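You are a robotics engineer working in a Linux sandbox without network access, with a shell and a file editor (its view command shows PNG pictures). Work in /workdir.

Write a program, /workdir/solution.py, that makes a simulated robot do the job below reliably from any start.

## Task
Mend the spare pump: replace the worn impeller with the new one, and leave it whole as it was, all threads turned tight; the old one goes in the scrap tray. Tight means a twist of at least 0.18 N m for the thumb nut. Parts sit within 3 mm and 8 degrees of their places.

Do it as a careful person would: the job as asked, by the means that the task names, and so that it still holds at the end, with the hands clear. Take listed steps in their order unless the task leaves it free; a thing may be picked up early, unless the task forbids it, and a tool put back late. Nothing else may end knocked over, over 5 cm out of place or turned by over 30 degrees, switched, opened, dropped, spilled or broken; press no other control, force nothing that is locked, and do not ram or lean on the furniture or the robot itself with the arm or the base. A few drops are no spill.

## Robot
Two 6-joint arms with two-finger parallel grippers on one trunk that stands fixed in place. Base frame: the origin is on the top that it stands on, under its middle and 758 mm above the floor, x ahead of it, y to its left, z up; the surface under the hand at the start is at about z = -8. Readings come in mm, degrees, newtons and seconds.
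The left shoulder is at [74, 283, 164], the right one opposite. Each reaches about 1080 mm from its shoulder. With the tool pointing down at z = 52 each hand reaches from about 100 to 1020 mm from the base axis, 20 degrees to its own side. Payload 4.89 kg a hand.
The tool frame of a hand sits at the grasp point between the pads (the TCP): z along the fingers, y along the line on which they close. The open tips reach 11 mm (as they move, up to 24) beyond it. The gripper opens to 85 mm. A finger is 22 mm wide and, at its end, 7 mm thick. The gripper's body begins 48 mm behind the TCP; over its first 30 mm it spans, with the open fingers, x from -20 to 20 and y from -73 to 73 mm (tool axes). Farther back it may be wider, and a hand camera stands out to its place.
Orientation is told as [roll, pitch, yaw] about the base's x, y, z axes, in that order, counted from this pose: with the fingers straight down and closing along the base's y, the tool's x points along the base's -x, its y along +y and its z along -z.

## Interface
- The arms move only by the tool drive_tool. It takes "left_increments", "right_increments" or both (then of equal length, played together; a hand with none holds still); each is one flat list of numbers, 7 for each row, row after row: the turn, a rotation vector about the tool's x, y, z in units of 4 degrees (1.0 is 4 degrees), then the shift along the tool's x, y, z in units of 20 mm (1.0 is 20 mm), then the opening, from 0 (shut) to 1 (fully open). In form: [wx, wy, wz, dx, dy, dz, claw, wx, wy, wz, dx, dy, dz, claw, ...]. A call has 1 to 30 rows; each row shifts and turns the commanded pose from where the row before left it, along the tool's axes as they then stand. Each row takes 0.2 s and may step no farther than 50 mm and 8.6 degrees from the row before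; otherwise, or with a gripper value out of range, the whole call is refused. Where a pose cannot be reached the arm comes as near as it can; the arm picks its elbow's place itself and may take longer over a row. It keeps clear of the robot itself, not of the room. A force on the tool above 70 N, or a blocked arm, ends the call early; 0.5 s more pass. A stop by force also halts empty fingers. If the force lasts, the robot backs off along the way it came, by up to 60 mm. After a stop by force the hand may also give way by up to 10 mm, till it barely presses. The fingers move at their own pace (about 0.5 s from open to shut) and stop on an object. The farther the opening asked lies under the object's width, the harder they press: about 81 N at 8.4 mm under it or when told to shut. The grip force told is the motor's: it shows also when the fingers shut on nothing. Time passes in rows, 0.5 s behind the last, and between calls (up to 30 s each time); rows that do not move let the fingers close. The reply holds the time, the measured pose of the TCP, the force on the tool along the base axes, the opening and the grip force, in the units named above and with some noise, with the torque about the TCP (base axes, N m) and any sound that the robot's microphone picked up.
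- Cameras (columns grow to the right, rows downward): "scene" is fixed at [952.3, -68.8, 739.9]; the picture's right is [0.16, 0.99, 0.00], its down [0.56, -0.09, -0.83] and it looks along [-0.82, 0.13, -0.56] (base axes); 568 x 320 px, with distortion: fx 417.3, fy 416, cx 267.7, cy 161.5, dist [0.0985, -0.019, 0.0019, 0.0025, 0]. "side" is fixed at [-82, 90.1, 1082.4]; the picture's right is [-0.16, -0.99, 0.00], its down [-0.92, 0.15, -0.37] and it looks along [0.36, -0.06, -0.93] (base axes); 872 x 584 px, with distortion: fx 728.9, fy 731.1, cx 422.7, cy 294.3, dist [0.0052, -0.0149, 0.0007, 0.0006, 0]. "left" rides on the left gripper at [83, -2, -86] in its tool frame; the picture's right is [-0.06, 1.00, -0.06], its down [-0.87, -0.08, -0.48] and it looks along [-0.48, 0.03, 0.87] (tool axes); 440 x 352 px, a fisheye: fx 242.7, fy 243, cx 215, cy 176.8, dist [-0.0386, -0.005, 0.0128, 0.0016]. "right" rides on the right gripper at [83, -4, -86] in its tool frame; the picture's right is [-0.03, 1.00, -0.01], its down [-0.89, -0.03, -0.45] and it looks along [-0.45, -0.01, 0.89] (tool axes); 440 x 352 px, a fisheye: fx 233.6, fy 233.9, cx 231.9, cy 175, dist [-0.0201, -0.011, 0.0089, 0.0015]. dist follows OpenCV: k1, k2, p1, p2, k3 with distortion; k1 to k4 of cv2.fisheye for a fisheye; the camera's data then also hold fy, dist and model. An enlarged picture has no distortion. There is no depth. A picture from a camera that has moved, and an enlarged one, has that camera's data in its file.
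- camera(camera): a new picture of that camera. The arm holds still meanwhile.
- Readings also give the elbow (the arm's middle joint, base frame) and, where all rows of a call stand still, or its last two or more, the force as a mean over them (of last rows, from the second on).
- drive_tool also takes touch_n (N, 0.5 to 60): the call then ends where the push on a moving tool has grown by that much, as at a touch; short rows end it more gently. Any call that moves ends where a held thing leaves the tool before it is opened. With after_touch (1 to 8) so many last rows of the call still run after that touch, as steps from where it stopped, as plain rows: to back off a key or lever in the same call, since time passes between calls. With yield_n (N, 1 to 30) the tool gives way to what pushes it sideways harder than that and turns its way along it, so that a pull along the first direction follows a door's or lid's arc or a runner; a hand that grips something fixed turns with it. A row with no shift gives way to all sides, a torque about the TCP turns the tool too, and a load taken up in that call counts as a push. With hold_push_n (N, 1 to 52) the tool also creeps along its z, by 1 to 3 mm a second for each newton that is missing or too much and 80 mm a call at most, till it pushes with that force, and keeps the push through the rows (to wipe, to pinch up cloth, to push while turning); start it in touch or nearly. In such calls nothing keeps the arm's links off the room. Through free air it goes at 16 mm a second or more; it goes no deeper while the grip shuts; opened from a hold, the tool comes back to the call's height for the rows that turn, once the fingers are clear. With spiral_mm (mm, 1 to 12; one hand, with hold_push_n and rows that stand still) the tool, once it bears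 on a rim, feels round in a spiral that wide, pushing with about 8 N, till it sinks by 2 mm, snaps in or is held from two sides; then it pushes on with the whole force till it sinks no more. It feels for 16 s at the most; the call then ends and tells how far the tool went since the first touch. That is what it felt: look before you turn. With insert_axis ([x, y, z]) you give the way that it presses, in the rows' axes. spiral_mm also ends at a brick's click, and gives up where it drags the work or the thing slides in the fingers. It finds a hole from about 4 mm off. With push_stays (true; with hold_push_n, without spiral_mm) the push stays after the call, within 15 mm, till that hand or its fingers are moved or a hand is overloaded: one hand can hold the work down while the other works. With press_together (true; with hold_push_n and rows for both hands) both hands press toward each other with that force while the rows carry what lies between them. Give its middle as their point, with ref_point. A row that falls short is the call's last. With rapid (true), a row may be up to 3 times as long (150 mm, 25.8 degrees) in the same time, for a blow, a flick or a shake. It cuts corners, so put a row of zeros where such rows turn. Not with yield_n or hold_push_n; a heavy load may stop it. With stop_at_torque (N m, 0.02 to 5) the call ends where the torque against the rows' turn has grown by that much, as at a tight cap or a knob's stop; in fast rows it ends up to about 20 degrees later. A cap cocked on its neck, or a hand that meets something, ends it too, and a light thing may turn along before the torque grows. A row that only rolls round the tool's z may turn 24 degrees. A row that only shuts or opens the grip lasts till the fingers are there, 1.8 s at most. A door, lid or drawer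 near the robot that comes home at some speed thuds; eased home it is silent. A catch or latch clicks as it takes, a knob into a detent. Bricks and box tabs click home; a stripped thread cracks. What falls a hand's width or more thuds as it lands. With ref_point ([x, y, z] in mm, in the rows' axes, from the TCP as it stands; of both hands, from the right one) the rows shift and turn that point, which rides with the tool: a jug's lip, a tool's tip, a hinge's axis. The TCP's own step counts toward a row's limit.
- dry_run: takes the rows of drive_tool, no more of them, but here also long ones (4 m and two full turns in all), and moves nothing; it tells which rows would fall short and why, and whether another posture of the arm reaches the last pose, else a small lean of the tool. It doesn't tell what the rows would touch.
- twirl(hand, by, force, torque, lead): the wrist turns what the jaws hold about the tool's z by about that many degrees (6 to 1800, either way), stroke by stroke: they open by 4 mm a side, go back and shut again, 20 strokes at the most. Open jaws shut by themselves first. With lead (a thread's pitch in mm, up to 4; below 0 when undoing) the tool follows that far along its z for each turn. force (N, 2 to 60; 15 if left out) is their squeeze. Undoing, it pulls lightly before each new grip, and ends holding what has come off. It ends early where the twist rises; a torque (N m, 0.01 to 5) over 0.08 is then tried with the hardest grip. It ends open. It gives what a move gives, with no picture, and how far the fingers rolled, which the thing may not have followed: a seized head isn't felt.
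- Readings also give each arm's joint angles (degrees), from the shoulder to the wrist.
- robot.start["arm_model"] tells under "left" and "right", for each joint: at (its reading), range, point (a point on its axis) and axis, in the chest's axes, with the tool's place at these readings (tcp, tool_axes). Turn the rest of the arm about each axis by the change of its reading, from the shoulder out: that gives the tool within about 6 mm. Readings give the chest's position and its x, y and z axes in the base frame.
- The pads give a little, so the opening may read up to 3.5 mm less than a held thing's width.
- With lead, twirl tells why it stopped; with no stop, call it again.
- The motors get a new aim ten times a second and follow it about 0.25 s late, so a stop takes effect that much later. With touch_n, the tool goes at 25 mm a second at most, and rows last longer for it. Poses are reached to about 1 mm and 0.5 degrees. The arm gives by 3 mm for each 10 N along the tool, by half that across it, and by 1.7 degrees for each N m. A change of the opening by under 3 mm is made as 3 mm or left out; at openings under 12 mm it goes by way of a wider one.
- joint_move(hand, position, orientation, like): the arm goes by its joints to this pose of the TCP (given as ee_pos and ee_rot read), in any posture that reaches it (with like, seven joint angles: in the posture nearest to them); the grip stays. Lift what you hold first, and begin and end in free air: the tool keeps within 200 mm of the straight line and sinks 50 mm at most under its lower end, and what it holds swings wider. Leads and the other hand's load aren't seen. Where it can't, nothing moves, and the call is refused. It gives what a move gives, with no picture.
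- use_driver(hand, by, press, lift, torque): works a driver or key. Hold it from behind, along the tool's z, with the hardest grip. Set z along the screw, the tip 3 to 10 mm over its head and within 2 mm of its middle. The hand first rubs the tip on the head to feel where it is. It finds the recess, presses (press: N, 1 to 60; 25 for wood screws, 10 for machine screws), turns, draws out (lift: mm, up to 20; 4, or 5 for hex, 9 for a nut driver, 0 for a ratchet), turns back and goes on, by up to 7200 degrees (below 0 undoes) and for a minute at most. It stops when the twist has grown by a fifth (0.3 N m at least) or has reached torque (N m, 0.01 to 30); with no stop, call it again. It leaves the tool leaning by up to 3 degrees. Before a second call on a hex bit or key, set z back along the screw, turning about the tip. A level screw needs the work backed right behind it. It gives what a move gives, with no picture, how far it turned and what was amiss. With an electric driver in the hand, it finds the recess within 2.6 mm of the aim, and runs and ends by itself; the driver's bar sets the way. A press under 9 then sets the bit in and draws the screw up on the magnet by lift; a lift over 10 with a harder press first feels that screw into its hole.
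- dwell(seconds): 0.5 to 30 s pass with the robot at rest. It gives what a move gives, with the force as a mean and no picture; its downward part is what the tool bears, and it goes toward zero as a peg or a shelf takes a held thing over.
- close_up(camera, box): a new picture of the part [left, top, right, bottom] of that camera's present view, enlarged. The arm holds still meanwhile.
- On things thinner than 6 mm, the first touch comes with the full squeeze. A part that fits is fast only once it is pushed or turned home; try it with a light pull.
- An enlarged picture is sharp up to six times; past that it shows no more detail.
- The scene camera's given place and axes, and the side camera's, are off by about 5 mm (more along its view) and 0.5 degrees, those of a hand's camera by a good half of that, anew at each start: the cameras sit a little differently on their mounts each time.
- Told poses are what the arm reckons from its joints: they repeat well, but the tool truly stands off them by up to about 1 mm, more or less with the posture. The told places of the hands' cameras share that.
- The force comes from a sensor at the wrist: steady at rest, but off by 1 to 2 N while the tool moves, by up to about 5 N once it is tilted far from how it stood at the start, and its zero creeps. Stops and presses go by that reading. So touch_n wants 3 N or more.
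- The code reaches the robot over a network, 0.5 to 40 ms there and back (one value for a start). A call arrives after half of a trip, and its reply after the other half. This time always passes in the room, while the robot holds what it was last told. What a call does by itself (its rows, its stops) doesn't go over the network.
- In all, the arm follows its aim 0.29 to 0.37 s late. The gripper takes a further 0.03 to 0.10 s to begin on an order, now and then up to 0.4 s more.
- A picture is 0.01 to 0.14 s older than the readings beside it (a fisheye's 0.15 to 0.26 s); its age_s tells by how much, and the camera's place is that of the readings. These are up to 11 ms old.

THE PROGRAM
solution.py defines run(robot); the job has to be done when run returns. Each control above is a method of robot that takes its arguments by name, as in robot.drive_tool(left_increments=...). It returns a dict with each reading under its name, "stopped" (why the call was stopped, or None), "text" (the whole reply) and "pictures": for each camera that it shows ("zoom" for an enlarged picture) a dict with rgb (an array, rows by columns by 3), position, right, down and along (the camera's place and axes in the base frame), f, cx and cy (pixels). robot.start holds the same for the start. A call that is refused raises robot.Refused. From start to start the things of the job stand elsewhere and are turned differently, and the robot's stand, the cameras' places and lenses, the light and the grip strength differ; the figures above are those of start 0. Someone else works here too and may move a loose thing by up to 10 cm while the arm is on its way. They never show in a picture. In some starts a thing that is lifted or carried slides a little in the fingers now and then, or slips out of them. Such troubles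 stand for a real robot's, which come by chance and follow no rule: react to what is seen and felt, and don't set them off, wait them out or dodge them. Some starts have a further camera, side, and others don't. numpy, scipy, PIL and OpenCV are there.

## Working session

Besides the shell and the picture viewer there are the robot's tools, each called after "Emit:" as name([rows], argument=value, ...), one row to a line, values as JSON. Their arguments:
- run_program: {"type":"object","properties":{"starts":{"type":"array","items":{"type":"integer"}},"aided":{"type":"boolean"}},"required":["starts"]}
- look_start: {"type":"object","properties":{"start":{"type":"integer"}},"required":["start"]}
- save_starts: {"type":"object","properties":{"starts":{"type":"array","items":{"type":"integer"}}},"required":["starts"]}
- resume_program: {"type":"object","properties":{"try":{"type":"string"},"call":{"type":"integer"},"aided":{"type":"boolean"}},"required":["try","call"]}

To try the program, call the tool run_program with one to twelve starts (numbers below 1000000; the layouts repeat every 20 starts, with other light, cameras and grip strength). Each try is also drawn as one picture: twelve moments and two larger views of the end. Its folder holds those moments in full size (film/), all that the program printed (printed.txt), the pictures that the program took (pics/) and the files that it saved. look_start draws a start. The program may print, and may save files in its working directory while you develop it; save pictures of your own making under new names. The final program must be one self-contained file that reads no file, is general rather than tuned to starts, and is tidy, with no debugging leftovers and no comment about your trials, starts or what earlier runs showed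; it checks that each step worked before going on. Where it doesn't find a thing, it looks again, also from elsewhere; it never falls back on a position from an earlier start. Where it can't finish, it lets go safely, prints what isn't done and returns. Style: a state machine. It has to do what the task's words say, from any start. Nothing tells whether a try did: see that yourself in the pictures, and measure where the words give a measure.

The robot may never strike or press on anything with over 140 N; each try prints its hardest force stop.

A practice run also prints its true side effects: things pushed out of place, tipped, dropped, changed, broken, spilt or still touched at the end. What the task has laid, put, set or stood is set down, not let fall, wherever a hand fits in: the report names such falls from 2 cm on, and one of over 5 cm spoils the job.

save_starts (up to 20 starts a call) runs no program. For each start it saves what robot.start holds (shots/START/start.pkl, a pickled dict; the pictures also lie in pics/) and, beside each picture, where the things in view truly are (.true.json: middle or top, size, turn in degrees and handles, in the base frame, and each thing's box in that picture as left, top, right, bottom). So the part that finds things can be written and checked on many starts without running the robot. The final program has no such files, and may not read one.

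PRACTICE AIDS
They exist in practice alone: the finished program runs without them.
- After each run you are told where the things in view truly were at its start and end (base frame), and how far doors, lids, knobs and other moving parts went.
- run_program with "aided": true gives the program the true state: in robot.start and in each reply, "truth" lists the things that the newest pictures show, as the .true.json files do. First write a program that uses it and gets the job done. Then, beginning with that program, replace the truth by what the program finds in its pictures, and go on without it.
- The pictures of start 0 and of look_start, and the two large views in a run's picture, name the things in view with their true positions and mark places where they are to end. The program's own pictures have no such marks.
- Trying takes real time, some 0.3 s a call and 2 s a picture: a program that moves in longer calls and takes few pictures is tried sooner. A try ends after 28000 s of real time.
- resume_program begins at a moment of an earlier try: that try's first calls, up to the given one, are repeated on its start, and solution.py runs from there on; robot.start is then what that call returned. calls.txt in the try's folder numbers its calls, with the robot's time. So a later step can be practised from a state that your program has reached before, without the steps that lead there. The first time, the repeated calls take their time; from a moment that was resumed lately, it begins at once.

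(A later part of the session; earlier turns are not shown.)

```bash
cd /workdir && cat src/a_head.py src/b_geometry.py src/c_parts.py src/d_vision.py
```

```text
"""Mends the spare pump: takes it apart down to the worn impeller, swaps that for the new one and rebuilds it.

The left arm does the work. Things are found by fitting edge models of the parts to the pictures of its hand camera;
heights are found by touch. Job is the state machine: each state does one step, checks it and returns the next state,
and a step that fails raises Trouble, which leads to the state recover.
"""

import itertools
import math
from dataclasses import dataclass, replace

import cv2
import numpy as np



# ---------------------------------------------------------------- geometry

UP = np.array([0.0, 0.0, 1.0])
TOOL_DOWN = np.diag([-1.0, 1.0, -1.0])


def first(items):
    return items[0]


def wrap(angle, period=360.0):
    return (angle + period / 2) % period - period / 2


def unit(v):
    return v / (np.linalg.norm(v, axis=-1, keepdims=True) + 1e-12)


def heading(angle):
    return np.array([math.cos(math.radians(angle)), math.sin(math.radians(angle)), 0.0])


def bearing(v):
    return math.degrees(math.atan2(v[1], v[0]))


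def apart(a, b):
    """Distance between two points as seen from above."""
    return math.hypot(a[0] - b[0], a[1] - b[1])


def at_height(point, z):
    return np.array([point[0], point[1], z], float)


def turned(vector):
    """Rotation matrix of a rotation vector in degrees."""
    return cv2.Rodrigues(np.radians(np.asarray(vector, float)))[0]


def spun(yaw):
    return turned([0.0, 0.0, yaw])


def tool_axes(yaw, pitch=0.0, roll=0.0):
    return spun(yaw) @ turned([0.0, pitch, 0.0]) @ turned([roll, 0.0, 0.0]) @ TOOL_DOWN


def tool_angles(axes, near_yaw):
    """Yaw, pitch and roll of tool axes, with the yaw that is nearest to the given one."""
    turn = axes @ TOOL_DOWN
    pitch, roll = np.degrees([-math.asin(turn[2, 0]), math.atan2(turn[2, 1], turn[2, 2])])
    return near_yaw + wrap(bearing(turn[:, 0]) - near_yaw), pitch, roll


def tip_reach(width):
    """How far the fingertips stand beyond the TCP at this opening."""
    return 23.8 - 57.15 * (1 - math.sqrt(1 - (width / 114.3 - 0.1) ** 2))


class Circle:
    def __init__(self, radius, x=0.0):
        self.radius, self.centre = radius, np.array([x, 0.0])

    def depth(self, xy):
        return self.radius - np.hypot(xy[..., 0] - self.centre[0], xy[..., 1])

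    def border(self, step):
        angle = np.linspace(0, 2 * np.pi, max(20, int(2 * np.pi * self.radius / step)), endpoint=False)
        normal = np.c_[np.cos(angle), np.sin(angle)]
        return self.centre + self.radius * normal, normal

    def flanks(self, eye):
        """The two points of the outline that bound it as seen from the eye, with their normals."""
        offset = eye - self.centre
        if np.linalg.norm(offset) < 1.5 * self.radius:
            return []
        swing = math.degrees(math.acos(self.radius / np.linalg.norm(offset)))
        normals = [heading(bearing(offset) + side * swing)[:2] for side in (-1, 1)]
        return [(self.centre + self.radius * n, n) for n in normals]


class Polygon:
    """Convex outline, corners counter-clockwise."""

    def __init__(self, corners):
        self.corners = np.array(corners, float)
        self.sides = np.roll(self.corners, -1, 0) - self.corners
        self.normals = unit(self.sides[:, ::-1] * [1, -1])
        self.offsets = (self.corners * self.normals).sum(1)

    def depth(self, xy):
        return (self.offsets - xy @ self.normals.T).min(-1)

    def border(self, step):
        points, normals = [], []
        for corner, side, normal in zip(self.corners, self.sides, self.normals):
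            count = max(8, int(np.linalg.norm(side) / step))
            points.append(corner + np.outer((np.arange(count) + 1) / (count + 1), side))
            normals.append(np.tile(normal, (count, 1)))
        return np.vstack(points), np.vstack(normals)

    def flanks(self, eye):
        return []


def rectangle(half_x, half_y, y=0.0):
    return Polygon([(-half_x, y - half_y), (half_x, y - half_y), (half_x, y + half_y), (-half_x, y + half_y)])


def hexagon(apothem):
    return Polygon([heading(60 * k)[:2] * apothem / math.cos(math.pi / 6) for k in range(6)])


@dataclass
class Prism:
    outline: object
    low: float
    high: float
    holes: tuple = ()
    shows: tuple = ("low", "high", "flanks")  # which of its edges are there to be seen


class Shape:
    """A union of upright prisms, with the edges that a camera can see on it."""

    def __init__(self, step, *prisms, ridges=()):
        self.step, self.prisms = step, prisms
        self.height = max(prism.high for prism in prisms)
        rims = [self._rim(outline, z) for prism in prisms for outline in (prism.outline, *prism.holes)
                for end, z in (("low", prism.low), ("high", prism.high)) if end in prism.shows]
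        rims += [np.stack([line, unit(np.gradient(line, axis=0)), np.tile(UP, (len(line), 1))], 1) for line in ridges]
        self.rims = np.vstack(rims + [np.zeros((0, 3, 3))])

    def contains(self, points):
        inside = np.zeros(points.shape[:-1], bool)
        for prism in self.prisms:
            level = (points[..., 2] > prism.low) & (points[..., 2] <= prism.high)
            xy = points[level][:, :2]
            solid = prism.outline.depth(xy) > 0
            for hole in prism.holes:
                solid &= hole.depth(xy) < 0
            inside[level] |= solid
        return inside

    def distance(self, points):
        z = points[..., 2]
        return np.min([np.hypot(np.minimum(prism.outline.depth(points[..., :2]), 0), np.clip(z, prism.low, prism.high) - z)
                       for prism in self.prisms], 0)

    def _rim(self, outline, z):
        """Rows of (point, tangent, direction into free air) where the outline at z is a real edge."""
        xy, normal = outline.border(self.step)
        point, normal = np.c_[xy, np.full(len(xy), z)], np.c_[normal, np.zeros(len(xy))]
        around = np.stack([a * normal + b * UP for a in (-1, 1) for b in (-1, 1)])
        free = ~self.contains(point + 0.05 * around)
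        outward = unit((around * free[..., None]).sum(0))
        return np.stack([point, np.cross(UP, normal), outward], 1)[free.sum(0) % 2 == 1]

    def edges(self, eye):
        flanks = [[(*xy, z), UP, (*normal, 0.0)] for prism in self.prisms if "flanks" in prism.shows
                  for xy, normal in prism.outline.flanks(eye[:2])
                  for z in np.linspace(prism.low + 1, prism.high - 1, 4 + int((prism.high - prism.low) / self.step / 2))]
        return np.vstack([self.rims, np.array(flanks, float).reshape(-1, 3, 3)])


@dataclass
class Body:
    """A shape at a place: the middle of its underside, its axes, and its size along them."""
    shape: Shape
    origin: np.ndarray
    axes: np.ndarray
    scale: np.ndarray
    riders: tuple = ()  # bodies that go with it, given from its origin along its axes

    @property
    def whole(self):
        return [self, *(rider.out_of(self.origin, self.axes) for rider in self.riders)]

    def to_world(self, points):
        return self.origin + (np.asarray(points, float) * self.scale) @ self.axes.T

    def to_own(self, points):
        return (points - self.origin) @ self.axes / self.scale

    def on_axis(self, z):
        return self.to_world([0.0, 0.0, z])

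    @property
    def top(self):
        return self.on_axis(self.shape.height)

    @property
    def middle(self):
        return self.on_axis(self.shape.height / 2)

    @property
    def lowest(self):
        return self.to_world(self.shape.rims[:, 0])[:, 2].min()

    @property
    def yaw(self):
        return bearing(self.axes[:, 0])

    @property
    def tilt(self):
        return math.degrees(math.acos(np.clip(self.axes[2, 2], -1, 1)))

    def moved(self, shift=(0.0, 0.0, 0.0), turn=(0.0, 0.0, 0.0)):
        """The body turned about its middle, then shifted."""
        rotation, middle = turned(turn), self.middle
        return replace(self, origin=middle + shift + rotation @ (self.origin - middle), axes=rotation @ self.axes)

    def out_of(self, origin, axes):
        """The body, given in that frame, in the frame's surroundings."""
        return replace(self, origin=origin + axes @ self.origin, axes=axes @ self.axes)

    def into(self, origin, axes):
        return self.out_of(-axes.T @ origin, axes.T)


def distance(bodies, points):
    """How far each point is from the nearest of the bodies."""
    return np.min([body.shape.distance(body.to_own(points)) for body in bodies], 0)


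def fingers_shape(width):
    half, reach = width / 2, tip_reach(width)
    prisms = [Prism(rectangle(22, 45), -90, -46, shows=())]
    for side in (-1, 1):
        prisms.append(Prism(rectangle(12, 8, side * (half + 7.4)), -22, reach + 1, shows=()))
        prisms.append(Prism(rectangle(20, 19, side * (half + 18)), -60, reach - 37, shows=()))
    return Shape(1.0, *prisms)


def hand_balls(width):
    """Balls (x, y, z, radius) that fill the hand and its camera, in its own frame."""
    half, tip = width / 2, tip_reach(width) - 4
    finger = ((-6, half + 3, tip, 6), (6, half + 3, tip, 6), (0, half + 1, tip - 13, 11), (0, half + 7, -10, 15),
              (0, half + 16, -35, 24), (0, half / 10 + 46, -64, 24))
    fingers = [(x, side * y, z, radius) for x, y, z, radius in finger for side in (-1, 1)]
    return np.array([*fingers, (0, 0, -90, 42), (0, 0, -135, 42), (50, 0, -105, 25), (83, 0, -92, 30)], float)


# ---------------------------------------------------------------- the parts, at their usual size in mm

ROD_X = 47.9           # tie rods, either side of the shaft
BOWL_RADIUS = 25.75
ROD_TOP = 129.8
SHAFT_TOP = 105.4
STAGE_SEATS = (43.1, 70.05)
HEAD_SEAT = 97.0
NUT_SEAT = 117.9
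PUMP_TOP = 141.0
TRAY_FLOOR = 4.0
BOARD_THICKNESS = 8.0
PITCH = 1.26           # of the tie rods' thread


def vane_edges():
    radii = np.arange(10.5, 18.6, 1.0)
    sides = (np.interp(radii, (10, 14, 19), angles) for angles in ((13, 30.5, 54), (4.5, 25, 48.7)))
    return [np.array([r * heading(a + 60 * k) + 16 * UP for r, a in zip(radii, side)])
            for side in sides for k in range(6)]


FOOT_PLATE = Prism(rectangle(69, 48.3), 0, 13.2, shows=("high",))
FOOT = Shape(
    2.5,
    FOOT_PLATE,
    Prism(Circle(33), 13.2, 37.5, shows=("high", "flanks")),
    Prism(Circle(27.4), 37.5, 43.2, shows=("high",)),
    Prism(Circle(21.2), 43.2, 46.7, (Circle(16.4),), ("high",)),
    Prism(Circle(19.9), 46.7, 49, (Circle(16.4),), ("high",)),
    Prism(Circle(5.3), 43.2, 101, shows=()),
    Prism(hexagon(2.4), 101, SHAFT_TOP, shows=("high",)),
    *(Prism(Circle(3.6, x), 13.2, ROD_TOP - 1.5, shows=("flanks",)) for x in (-ROD_X, ROD_X)),
    *(Prism(Circle(2.6, x), ROD_TOP - 1.5, ROD_TOP, shows=("high",)) for x in (-ROD_X, ROD_X)))
IMPELLER = Shape(
    1.5,
    Prism(Circle(15), 0, 7, (hexagon(4.95),)),
    Prism(Circle(19.7), 7, 9.5, (hexagon(4.95),)),
    Prism(Circle(9), 9.5, 16, (hexagon(4.95),), ()),
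    Prism(Circle(8.9), 16, 26.1, (hexagon(4.95),)),
    ridges=vane_edges())
BOWL = Shape(
    2.0,
    Prism(Circle(BOWL_RADIUS), 0, 23, (Circle(21.7),)),
    Prism(Circle(BOWL_RADIUS), 23, 25.7, (Circle(10.4),)),
    Prism(Circle(BOWL_RADIUS), 25.7, 26.9, (Circle(11.3),), ("high",)),
    Prism(Circle(21.2), 26.9, 30.5, (Circle(16.4),), ("high",)),
    Prism(Circle(19.8), 30.5, 32.6, (Circle(16.4),), ("high",)))
HEAD_PLATE = Prism(rectangle(61.5, 26.5), 11.5, 20.5, (Circle(4.5, -ROD_X), Circle(4.5, ROD_X)))
HEAD = Shape(
    2.0,
    Prism(Circle(BOWL_RADIUS), 0, 11.5, (Circle(21.8),)),
    HEAD_PLATE,
    Prism(Circle(11.8), 20.5, 44.0, (Circle(7.4),), ("high", "flanks")))
NUT = Shape(
    1.2,
    Prism(Circle(7.5), 0, 4.8, (Circle(4.05),)),
    Prism(Circle(12.35), 4.8, 15.3, (Circle(4.05),)),
    Prism(Circle(11.85), 15.3, 16.1, (Circle(4.5),), ("high",)))
TRAY = Shape(5.0, Prism(rectangle(50, 50), 0, 27, (rectangle(42, 42),), ()))


@dataclass
class Kind:
    """How one kind of part is handled."""
    name: str
    shape: Shape
    radius: float      # of the room that it needs
    width: float       # where the pads take it when it stands upright
    tips: float        # height of the fingertips above its underside then
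    girth: float       # its width for a leaning hand, which takes it by the waist
    waist: float
    entry: float       # height on the pump at which its underside begins to thread on
    play: float        # how many degrees it may be twisted to and fro there
    rests: tuple = ()  # tilts at which it can lie once it has toppled, each with its turn about its own axis
    neck: tuple = ()   # girth and waist when it lies on its side, if they differ
    symmetry: int = 0  # the turn after which it looks and fits the same; 0 if it is round
    facing: int = 0    # the hand's yaw, from the part's, that lays the pads on its flats
    same_way: bool = False  # whether it goes back turned as it was


THUMB_NUT = Kind("thumb nut", NUT, radius=13, width=24.7, tips=5.0, girth=24.7, waist=10.0,
                 entry=ROD_TOP, play=4.0, rests=((180, 0), (90, 0), (45, 0)))
PUMP_HEAD = Kind("pump head", HEAD, radius=67, width=53.0, tips=9.5, girth=53.0, waist=16.0,
                 entry=ROD_TOP - 11.5, play=0.5, rests=((180, 0), (122, 90), (90, 90), (155, 0)), neck=(23.6, 36.0),
                 symmetry=180, same_way=True)
STAGE_BOWL = Kind("stage bowl", BOWL, radius=26, width=51.5, tips=12.0, girth=51.5, waist=14.0,
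                  entry=SHAFT_TOP, play=2.0, rests=((180, 0), (90, 0)), same_way=True)
STAGE_IMPELLER = Kind("impeller", IMPELLER, radius=20, width=17.0, tips=17.2, girth=39.4, waist=9.5,
                      entry=SHAFT_TOP, play=4.0, rests=((180, 0), (90, 0), (135, 0), (56, 0)),
                      symmetry=60, facing=30)


@dataclass(eq=False)
class Part:
    kind: Kind
    seat: np.ndarray    # where it belongs, in the foot's own frame
    slack: float = 0.0  # how far above that it sits
    body: Body = None   # where it was last seen off the pump
    tint: float = None  # of an impeller
    holds: int = 0      # how many times in a row a nut has held the twist
    setbacks: int = 0


def pump_parts():
    """The parts that stand on the foot, in the order of assembly."""
    stages = [Part(kind, seat * UP) for seat in STAGE_SEATS for kind in (STAGE_IMPELLER, STAGE_BOWL)]
    nuts = [Part(THUMB_NUT, np.array([x, 0.0, NUT_SEAT]), slack=1.0) for x in (-ROD_X, ROD_X)]
    return [*stages, Part(PUMP_HEAD, HEAD_SEAT * UP), *nuts]


def assembled(foot, parts):
    """The foot with those of the parts on it that can be seen."""
    shown = [part for part in parts if part.kind is not STAGE_IMPELLER or part in parts[-2:]]
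    return replace(foot, riders=tuple(
        Body(part.kind.shape, part.seat * foot.scale + part.slack * UP, np.eye(3), foot.scale) for part in shown))


def sized(wide, tall):
    return np.array([wide, wide, tall], float)


# ---------------------------------------------------------------- seeing

def sample(image, pixels):
    flat = pixels.reshape(-1, pixels.shape[-2], 2).astype(np.float32)
    values = cv2.remap(image, flat, None, cv2.INTER_LINEAR, borderMode=cv2.BORDER_CONSTANT)
    return values.reshape(pixels.shape[:-1] + image.shape[2:])


class View:
    """A picture, its camera, and the pose and opening of the hand that took it."""

    def __init__(self, picture, tcp, axes, width):
        self.rgb = np.ascontiguousarray(picture["rgb"])
        self.size = np.array(self.rgb.shape[1::-1])
        self.told_eye = np.array(picture["position"], float)
        self.told_axes = np.array([picture[key] for key in ("right", "down", "along")], float).T
        self.focal = np.array([picture["f"], picture.get("fy", picture["f"])])
        self.centre = np.array([picture["cx"], picture["cy"]])
        self.fisheye = list(picture["dist"]) if picture.get("model") == "fisheye" else None
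        self.fingers = Body(fingers_shape(width), tcp, axes, np.ones(3))
        self.shade = cv2.GaussianBlur(np.log(self.rgb.astype(np.float32) + 25), (0, 0), 0.9)
        self._grains = {}
        self.mount(np.zeros(6))

    def mount(self, error):
        """Correct the told camera by a shift and a turn along its own axes."""
        self.eye = self.told_eye + self.told_axes @ error[:3]
        self.axes = self.told_axes @ turned(error[3:])
        return self

    def project(self, points):
        local = (points - self.eye) @ self.axes
        if self.fisheye is None:
            return self.centre + self.focal * local[..., :2] / np.maximum(local[..., 2:], 1.0)
        angle = np.arctan2(np.linalg.norm(local[..., :2], axis=-1, keepdims=True), local[..., 2:])
        bent = angle * np.polyval([*self.fisheye[::-1], 1.0], np.minimum(angle, 1.2) ** 2)
        return self.centre + self.focal * bent * unit(local[..., :2])

    def shows(self, pixels, margin=2):
        return ((pixels > margin) & (pixels < self.size - 1 - margin)).all(-1)

    def pixels_per_mm(self, point):
        return self.focal[0] / np.linalg.norm(point - self.eye)

    def colours(self, pixels):
        """Logarithms of red, green and blue at the pixels."""
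        smooth = cv2.GaussianBlur(self.rgb.astype(np.float32), (0, 0), 0.9)
        return np.moveaxis(np.log(sample(smooth, pixels) + 8), -1, 0)

    def grain(self, blur):
        """Direction of the edges near each pixel, as a vector at twice their angle; contrast matters little."""
        blur = max(1, round(blur))
        if blur not in self._grains:
            gx = cv2.Sobel(self.shade, cv2.CV_32F, 1, 0, scale=0.125)
            gy = cv2.Sobel(self.shade, cv2.CV_32F, 0, 1, scale=0.125)
            power = (gx * gx + gy * gy).sum(2)
            floor = 2e-4 + 3 * np.median(power) + 0.5 * cv2.GaussianBlur(power, (0, 0), 3)
            field = np.dstack([(gx * gx - gy * gy).sum(2), (2 * gx * gy).sum(2)]) / (power + floor)[..., None]
            self._grains[blur] = cv2.GaussianBlur(field, (0, 0), blur)
        return self._grains[blur]

    def hidden(self, points, screens):
        sight = self.eye - points
        rays = points + 0.4 * unit(sight) + 0.85 * np.linspace(0, 1, 60)[:, None, None] ** 1.8 * sight
        hidden = np.zeros(len(points), bool)
        for body in [self.fingers, *screens]:
            hidden |= body.shape.contains(body.to_own(rays)).any(0)
        return hidden

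    def visible_edges(self, body, screens):
        """Edge points of the body in its own frame, where they show, and the edges' normals there."""
        point, tangent, outward = body.shape.edges(body.to_own(self.eye)).transpose(1, 0, 2)
        pixel = self.project(body.to_world(point))
        normal = unit(self.project(body.to_world(point + 0.2 * tangent)) - pixel)[:, ::-1] * [1, -1]
        keep = self.shows(pixel) & ~self.hidden(body.to_world(point + 0.1 * outward), screens)
        return point[keep], pixel[keep], normal[keep]

    def nearest_edges(self, pixel, normal, reach):
        """How far along each normal the picture has an edge, and how clearly."""
        offsets = np.arange(-math.ceil(reach) - 2, math.ceil(reach) + 3)
        line = pixel[:, None] + offsets[:, None] * normal[:, None]
        along = (normal[:, ::-1] * [1, -1])[:, None]
        left, middle, right = (sample(self.shade, np.clip(line + k * along, 0, self.size - 1)) for k in (-2, 0, 2))
        profile = (left + middle + right) / 3
        across = np.linalg.norm(profile[:, 2:] - profile[:, :-2], axis=-1) / 2
        aslant = np.linalg.norm(right - left, axis=-1)[:, 2:-2] / 4
        before, here, after, offsets = across[:, :-2], across[:, 1:-1], across[:, 2:], offsets[2:-2]
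        clarity = here ** 2 / (here ** 2 + 0.02 ** 2) * ((here >= before) & (here > after) & (aslant < 0.45 * here))
        best = (clarity * np.exp(-(offsets / reach) ** 2)).argmax(1)
        pick = np.arange(len(pixel)), best
        bend = np.minimum(before[pick] - 2 * here[pick] + after[pick], -1e-6)
        return offsets[best] + np.clip((before[pick] - after[pick]) / (2 * bend), -0.5, 0.5), clarity[pick]


def lattice(reach, step):
    """Level shifts on a grid within a radius."""
    line = np.arange(-round(reach / step), round(reach / step) + 1) * step
    x, y = np.meshgrid(line, line)
    near = np.hypot(x, y) <= reach + step / 2
    return np.c_[x[near], y[near], np.zeros(near.sum())]


def scan(views, guesses, shifts, blur, screens=()):
    """For each guess its best shift; returns (score, body), best first."""
    results = []
    for guess in guesses:
        score = np.zeros(len(shifts))
        for view in views:
            edges = [(body, *view.visible_edges(body, [*guess.whole, *screens])) for body in guess.whole]
            edges = np.vstack([np.c_[body.to_world(point), normal] for body, point, _, normal in edges])
            if len(edges) < 15:
                continue
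            edges = edges[::1 + len(edges) // 220]
            point, (nx, ny) = edges[:, :3], edges[:, 3:].T
            grain = sample(view.grain(blur * view.pixels_per_mm(guess.middle)), view.project(point + shifts[:, None]))
            score += (grain[..., 0] * (nx * nx - ny * ny) + grain[..., 1] * 2 * nx * ny).mean(1) / len(views)
        results.append((score.max(), guess.moved(shifts[score.argmax()])))
    return sorted(results, key=first, reverse=True)


def share_found(normals, found):
    """The share of the edges that was found, taken over all directions: parallel lines alone count for nothing."""
    some, every = (np.linalg.det(chosen.T @ chosen) for chosen in (normals[found], normals))
    return math.sqrt(max(some, 0.0) / max(every, 900.0))


def fit_round(views, build, numbers, spread, reach, screens):
    """Pair the bodies' edges with the nearest edges of the pictures and take one robust least-squares step."""
    bodies, pairs = build(numbers), []
    for view in views:
        for index, body in enumerate(bodies):
            point, pixel, normal = view.visible_edges(body, [*bodies, *screens])
            if len(point):
                span = max(2.5, reach * view.pixels_per_mm(body.middle))
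                offset, clarity = view.nearest_edges(pixel, normal, span)
                pairs.append((view, index, point, normal, (pixel * normal).sum(1) + offset, clarity, span))
    if not pairs:
        return numbers, 0.0, 0.0

    def misses(trial):
        placed = build(trial)
        return np.concatenate([((view.project(placed[index].to_world(point)) * normal).sum(1) - goal) / (0.35 * span)
                               for view, index, point, normal, goal, _, span in pairs])

    clarity = np.concatenate([pair[5] for pair in pairs])
    miss = misses(numbers)
    slope = np.stack([(misses(numbers + 0.01 * nudge) - miss) / 0.01 for nudge in np.diag(spread)], 1)
    step = np.zeros(len(spread))
    for _ in range(6):
        weighted = slope.T * (0.1 * clarity / (1 + (miss + slope @ step) ** 2))
        step = -np.linalg.solve(weighted @ slope + np.eye(len(spread)), weighted @ miss + numbers / spread)
    numbers = numbers + step * spread
    found = (np.abs(misses(numbers)) < 2) & (clarity > 0.3)
    return numbers, share_found(np.vstack([pair[3] for pair in pairs]), found), np.percentile(np.abs(slope @ step), 95)


def fit(views, build, spread, reaches, screens=()):
    """Adjust the numbers that build() turns into bodies until their edges lie on the pictures' edges.

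    spread: how far each number is expected to lie from zero; reaches: the search width of each stage, in mm.
    Returns the numbers, and the share of the edges that was found in place.
    """
    numbers, share = np.zeros(len(spread)), 0.0
    for reach in reaches:
        for _ in range(4):
            numbers, share, change = fit_round(views, build, numbers, np.asarray(spread, float), reach, screens)
            if change < 0.25:
                break
    return numbers, share


def settle(views, guess, spread, screens=(), reaches=(1.6, 1.0, 0.6, 0.45)):
    """Fit one body; spread is its leeway in x, y, z and about them. Returns the share of edges found and the body."""
    numbers, share = fit(views, lambda n: guess.moved(n[:3], n[3:]).whole, spread, reaches, screens)
    return share, guess.moved(numbers[:3], numbers[3:])
```

```bash
cd /workdir && cat src/d_vision2.py src/e_arm.py src/g_run.py
```

```text
class Chart:
    """A level plane as one view shows it, drawn from straight above, with colours relative to the board's wood."""

    CELL = 2.0
    PLANE = np.stack(np.meshgrid(np.arange(20, 620, CELL), np.arange(-640, 640, CELL), 0.0, indexing="ij"), -1)[:, :, 0]

    def __init__(self, view, z):
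        self.view, self.z, self.points = view, z, self.PLANE + z * UP
        pixels = view.project(self.points)
        self.seen = view.shows(pixels)
        red, green, blue = view.colours(pixels)
        glow = np.where(self.seen, green + 3 * np.minimum(red - blue, 2 * (green - blue)), -np.inf)
        wood = glow >= np.percentile(glow[self.seen], 86)
        self.redder, self.yellower, self.lighter = (
            tint - np.median(tint[wood]) for tint in (red - green, green - blue, green))
        self.warmer = self.redder + self.yellower

    def patches(self, mask, grain):
        """The connected parts of the mask that are at least so many mm wide, largest first, each as its points."""
        kernel = np.ones((1 + 2 * round(grain / self.CELL / 2),) * 2, np.uint8)
        mask = cv2.morphologyEx((mask & self.seen).astype(np.uint8), cv2.MORPH_CLOSE, np.ones((5, 5), np.uint8))
        count, labels = cv2.connectedComponents(cv2.morphologyEx(mask, cv2.MORPH_OPEN, kernel))
        return sorted((self.points[labels == k] for k in range(1, count)), key=len, reverse=True)

    def board(self):
        """The outline of the wooden board, or None."""
        best, outline = 0, None
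        for patch in self.patches((cv2.blur(self.warmer, (5, 5)) > -0.09) & (self.lighter + self.redder > -0.9), 24)[:1]:
            for yaw in range(90):
                own, spans = patch @ spun(yaw)[:, :2], []
                for column in own.T:
                    counts, bounds = np.histogram(column, np.arange(-900, 900, 3 * self.CELL))
                    full = np.flatnonzero(counts > 0.4 * counts.max())
                    spans.append((bounds[full[0]], bounds[full[-1] + 1]))
                low, high = np.transpose(spans)
                cover = 2 * ((own > low) & (own < high)).all(1).sum() - np.prod(high - low) / self.CELL ** 2
                if cover > best and 160 < min(high - low) < 320 and 480 < max(high - low) < 900:
                    corners = np.array([low, (high[0], low[1]), high, (low[0], high[1])])
                    best, outline = cover, Polygon(corners @ spun(yaw)[:2, :2].T)
        return outline

    def _boxes(self, mask, board, least, most, grain=6):
        """Middle and yaw of each patch of that size on or by the board."""
        boxes = [cv2.minAreaRect(patch[:, :2].astype(np.float32))
                 for patch in self.patches(mask, grain) if least < len(patch) * self.CELL ** 2 < most]
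        return [(at_height(middle, self.z), yaw) for middle, _, yaw in boxes if board.depth(np.array(middle)) > -100]

    def _middles(self, *arguments):
        return [middle for middle, _ in self._boxes(*arguments)]

    def blue_things(self, board):
        return self._middles(self.warmer < -0.5, board, 5000, 45000)

    def red_boxes(self, board):
        return self._boxes((self.redder > 0.12) & (self.redder > self.yellower + 0.2), board, 4500, 16000)

    def yellow_things(self, board):
        return self._middles((self.yellower > 0.13) & (self.redder < 0.2), board, 150, 3000)

    def odd_things(self, board, known):
        """Middles of whatever shows besides the known bodies."""
        edgy = sum(np.hypot(*np.gradient(tint)) for tint in (self.lighter, self.warmer)) > 0.09
        mask = (edgy & (self.lighter > -1.1)) | (self.warmer < -0.5) | (self.yellower > 0.15)
        depth = board.depth(self.points[..., :2])
        mask = (mask | ((depth > 8) & (self.warmer < -0.14) & (self.lighter > -1.1))) & self.seen & (depth > -110)
        covered = np.zeros(mask.shape, np.uint8)
        covered[mask] = self.view.hidden(self.points[mask], known)
        return self._middles(mask & (cv2.dilate(covered, np.ones((5, 5), np.uint8)) == 0), board, 200, 14000, 12)


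# ---------------------------------------------------------------- one arm

FULL_OPENING = 85.0
CAMERA_OFFSET = 83.0                  # from the tool's axis
HAND_LENGTH = 242.0                   # from the wrist's middle to the TCP
WRIST_LINK = 100.0                    # from there to the joint before it
WRIST_NEAR, WRIST_FAR = 250.0, 850.0  # from the arm's base, as seen from above


class Trouble(Exception):
    """A step did not work out."""


class Arm:
    """Moves one hand. A pose is the TCP and the angles (yaw, pitch, roll); yaw runs on with the wrist, unwrapped."""

    def __init__(self, robot, side):
        self.robot, self.side, self.reply = robot, side, robot.start
        self.sign = 1 if side == "left" else -1
        model = robot.start["arm_model"][side]
        self.base = np.add(model["point"][0], robot.start["chest position"])
        self.wrist_offset = abs(np.dot(np.subtract(model["point"][6], model["point"][0]), model["axis"][1]))
        self.wrist_range = model["range"][6][1] - 6
        self.opening = FULL_OPENING
        self.mount_error = np.zeros(6)
        self.first_view = self._view(robot.start["pictures"][side])

    def read(self, name):
        return self.reply[f"{self.side}_{name}"]

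    @property
    def tcp(self):
        return np.array(self.read("ee_pos"), float)

    @property
    def angles(self):
        joints, (roll, pitch, yaw) = self.read("joint angles"), self.read("ee_rot")
        wound = self.sign * (joints[6] - joints[0])
        return np.array([wound + wrap(yaw - wound), pitch, roll])

    @property
    def yaw(self):
        return self.angles[0]

    @property
    def axes(self):
        return tool_axes(*self.angles)

    @property
    def width(self):
        return self.read("width")

    @property
    def force(self):
        return np.array(self.reply.get(f"{self.side}_mean force", self.read("contact_force")), float)

    @property
    def twist(self):
        return self.read("torque")[2]

    def middle_yaw(self, point):
        """The yaw that has the wrist in the middle of its range with the tool straight down over the point."""
        swing = math.degrees(math.asin(min(1.0, self.wrist_offset / max(apart(point, self.base), 1.0))))
        return bearing(np.subtract(point[:2], self.base[:2])) + self.sign * swing

    def reaches(self, pose):
        axes = tool_axes(*pose[1:])
        wrist, lean = pose[0] - HAND_LENGTH * axes[:, 2], np.linalg.norm(axes[:2, 2])
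        return (WRIST_NEAR + 60 * lean < apart(wrist, self.base) < WRIST_FAR - 45 * lean
                and abs(pose[1] - self.middle_yaw(wrist)) < self.wrist_range - 8 - 20 * lean)

    def unwound(self, point, yaw, pitch=0.0):
        """The pose, with its yaw changed by whole turns to lie in the wrist's range."""
        middle = self.middle_yaw(point - HAND_LENGTH * tool_axes(yaw, pitch)[:, 2])
        return point, middle + wrap(yaw - middle), pitch

    def upright(self, pose):
        """The pose with the hand swung straight down under its wrist, and the TCP as high as before."""
        return at_height(pose[0] - HAND_LENGTH * tool_axes(*pose[1:])[:, 2], pose[0][2]), pose[1]

    def balls(self, pose, width):
        """Balls (x, y, z, radius) that fill the hand at that pose, and the wrist if the hand leans."""
        axes, own = tool_axes(*pose[1:]), hand_balls(width)
        balls = np.c_[pose[0] + own[:, :3] @ axes.T, own[:, 3]]
        if axes[2, 2] < -0.99:
            return balls
        wrist = pose[0] - HAND_LENGTH * axes[:, 2]
        across = heading(self.middle_yaw(wrist) + 90)
        joint = wrist + WRIST_LINK * unit(np.cross(across, axes[:, 2]))
        return np.vstack([balls, [*(wrist + 55 * axes[:, 2]), 45], [*wrist, 55], [*joint, 55],
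                          [*(joint + self.sign * self.wrist_offset * across), 55]])

    def rows(self, *legs, step=40.0, turn=8.0):
        """Rows for legs of (shift, change of the angles, opening or None), in base axes, from the present pose."""
        angles, rows = self.angles, []
        for shift, change, opening in legs:
            if opening is not None:
                self.opening = float(np.clip(opening, 0, FULL_OPENING))
            count = max(1, math.ceil(np.linalg.norm(shift) / step), math.ceil(np.linalg.norm(change) / turn))
            for _ in range(count):
                before, angles = tool_axes(*angles), angles + np.divide(change, count)
                rotation = np.degrees(cv2.Rodrigues(before.T @ tool_axes(*angles))[0].ravel())
                rows.append([*(rotation / 4), *(before.T @ np.divide(shift, 20.0 * count)), self.opening / FULL_OPENING])
        return rows

    def still(self, count, opening=None):
        return self.rows(*[(np.zeros(3), np.zeros(3), opening)] * count)

    def shifting(self, shift, step=15.0):
        return self.rows((shift, np.zeros(3), None), step=step)

    def rolling(self, angle, pace=23.9, lead=0.0):
        """Rows that turn the wrist counter-clockwise as seen from above, rising by the lead with each turn."""
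        count = max(1, math.ceil(abs(angle) / pace))
        return [[0, 0, -angle / count / 4, 0, 0, -angle / count / 360 * lead / 20, self.opening / FULL_OPENING]] * count

    def swaying(self, shift, angle, step):
        """Rows that shift the hand while the wrist twists to and fro by the angle."""
        count = math.ceil(np.linalg.norm(shift) / step / 4)
        return self.rows(*[(shift / count / 4, (side * angle, 0, 0), None) for side in (1, -1, -1, 1) * count])

    def _call(self, control, **arguments):
        try:
            return getattr(self.robot, control)(**arguments)
        except self.robot.Refused as refusal:
            raise Trouble(f"the robot refused {control}: {refusal}") from refusal

    def drive(self, rows, **options):
        """Play the rows; returns why they were stopped, or None."""
        for start in range(0, len(rows), 28):
            flat = [round(float(number), 6) for row in rows[start:start + 28] for number in row]
            self.reply = self._call("drive_tool", **{f"{self.side}_increments": flat}, **options)
            if self.reply["stopped"]:
                break
        return self.reply["stopped"]

    def legs(self, poses, opening=None):
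        point, angles, legs = self.tcp, self.angles, []
        for goal, *turn in poses:
            aim = np.array([*turn, 0.0, 0.0][:3], float)
            legs.append((goal - point, aim - angles, opening))
            point, angles = np.asarray(goal, float), aim
        return legs

    def move(self, *poses, opening=None, rest=0):
        """Go through free air by way of poses (point, yaw[, pitch[, roll]])."""
        goal, yaw = poses[-1][:2]
        pausing = [pose for pose in poses for _ in range(2)][:-1]
        rows = self.rows(*self.legs(pausing, opening), step=40.0, turn=20.0)
        stopped = self.drive(rows + self.still(rest), rapid=True)
        if not stopped and np.linalg.norm(self.tcp - goal) > 2:
            stopped = self.drive(self.rows(*self.legs(poses[-1:])) + self.still(rest))
        if stopped or np.linalg.norm(self.tcp - goal) > 8 or abs(self.yaw - yaw) > 5:
            raise Trouble(f"the {self.side} hand did not get to {np.round(goal)}: {stopped or 'it fell short'}")

    def feel_to(self, pose, touch, step=5.0, rest=0):
        """Go to the pose, but stop at a push of so many newtons; returns how far the hand stayed above it."""
        self.drive(self.rows(*self.legs([pose]), step=step, turn=2.0) + self.still(rest), touch_n=touch)
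        return self.tcp[2] - pose[0][2]

    def shift(self, shift, step=5.0, rest=0, **options):
        """Shift the aim of the hand from where it is now, whatever the hand is touching."""
        return self.drive(self.shifting(shift, step) + self.still(rest), **options)

    def set_opening(self, opening, rest=0):
        self.drive(self.still(1 + rest, opening))

    def _view(self, picture):
        return View(picture, self.tcp, self.axes, self.width).mount(self.mount_error)

    def look(self):
        return self._view(self._call("camera", camera=self.side)["pictures"][self.side])

    def look_at(self, point, radius):
        """An enlarged picture of what lies within the radius of the point."""
        lens = self.first_view
        point = lens.fingers.to_world((point - self.tcp) @ self.axes)
        half = min(max(radius * lens.pixels_per_mm(point), 30), lens.size.min() / 2 - 1)
        middle = np.clip(lens.project(point), half, lens.size - half)
        box = [int(number) for number in (*(middle - half), *(middle + half))]
        return self._view(self._call("close_up", camera=self.side, box=box)["pictures"]["zoom"])




def run(robot):
    job = Job(robot)
    state = job.clear_way
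    while state:
        state = job.step(state)
```

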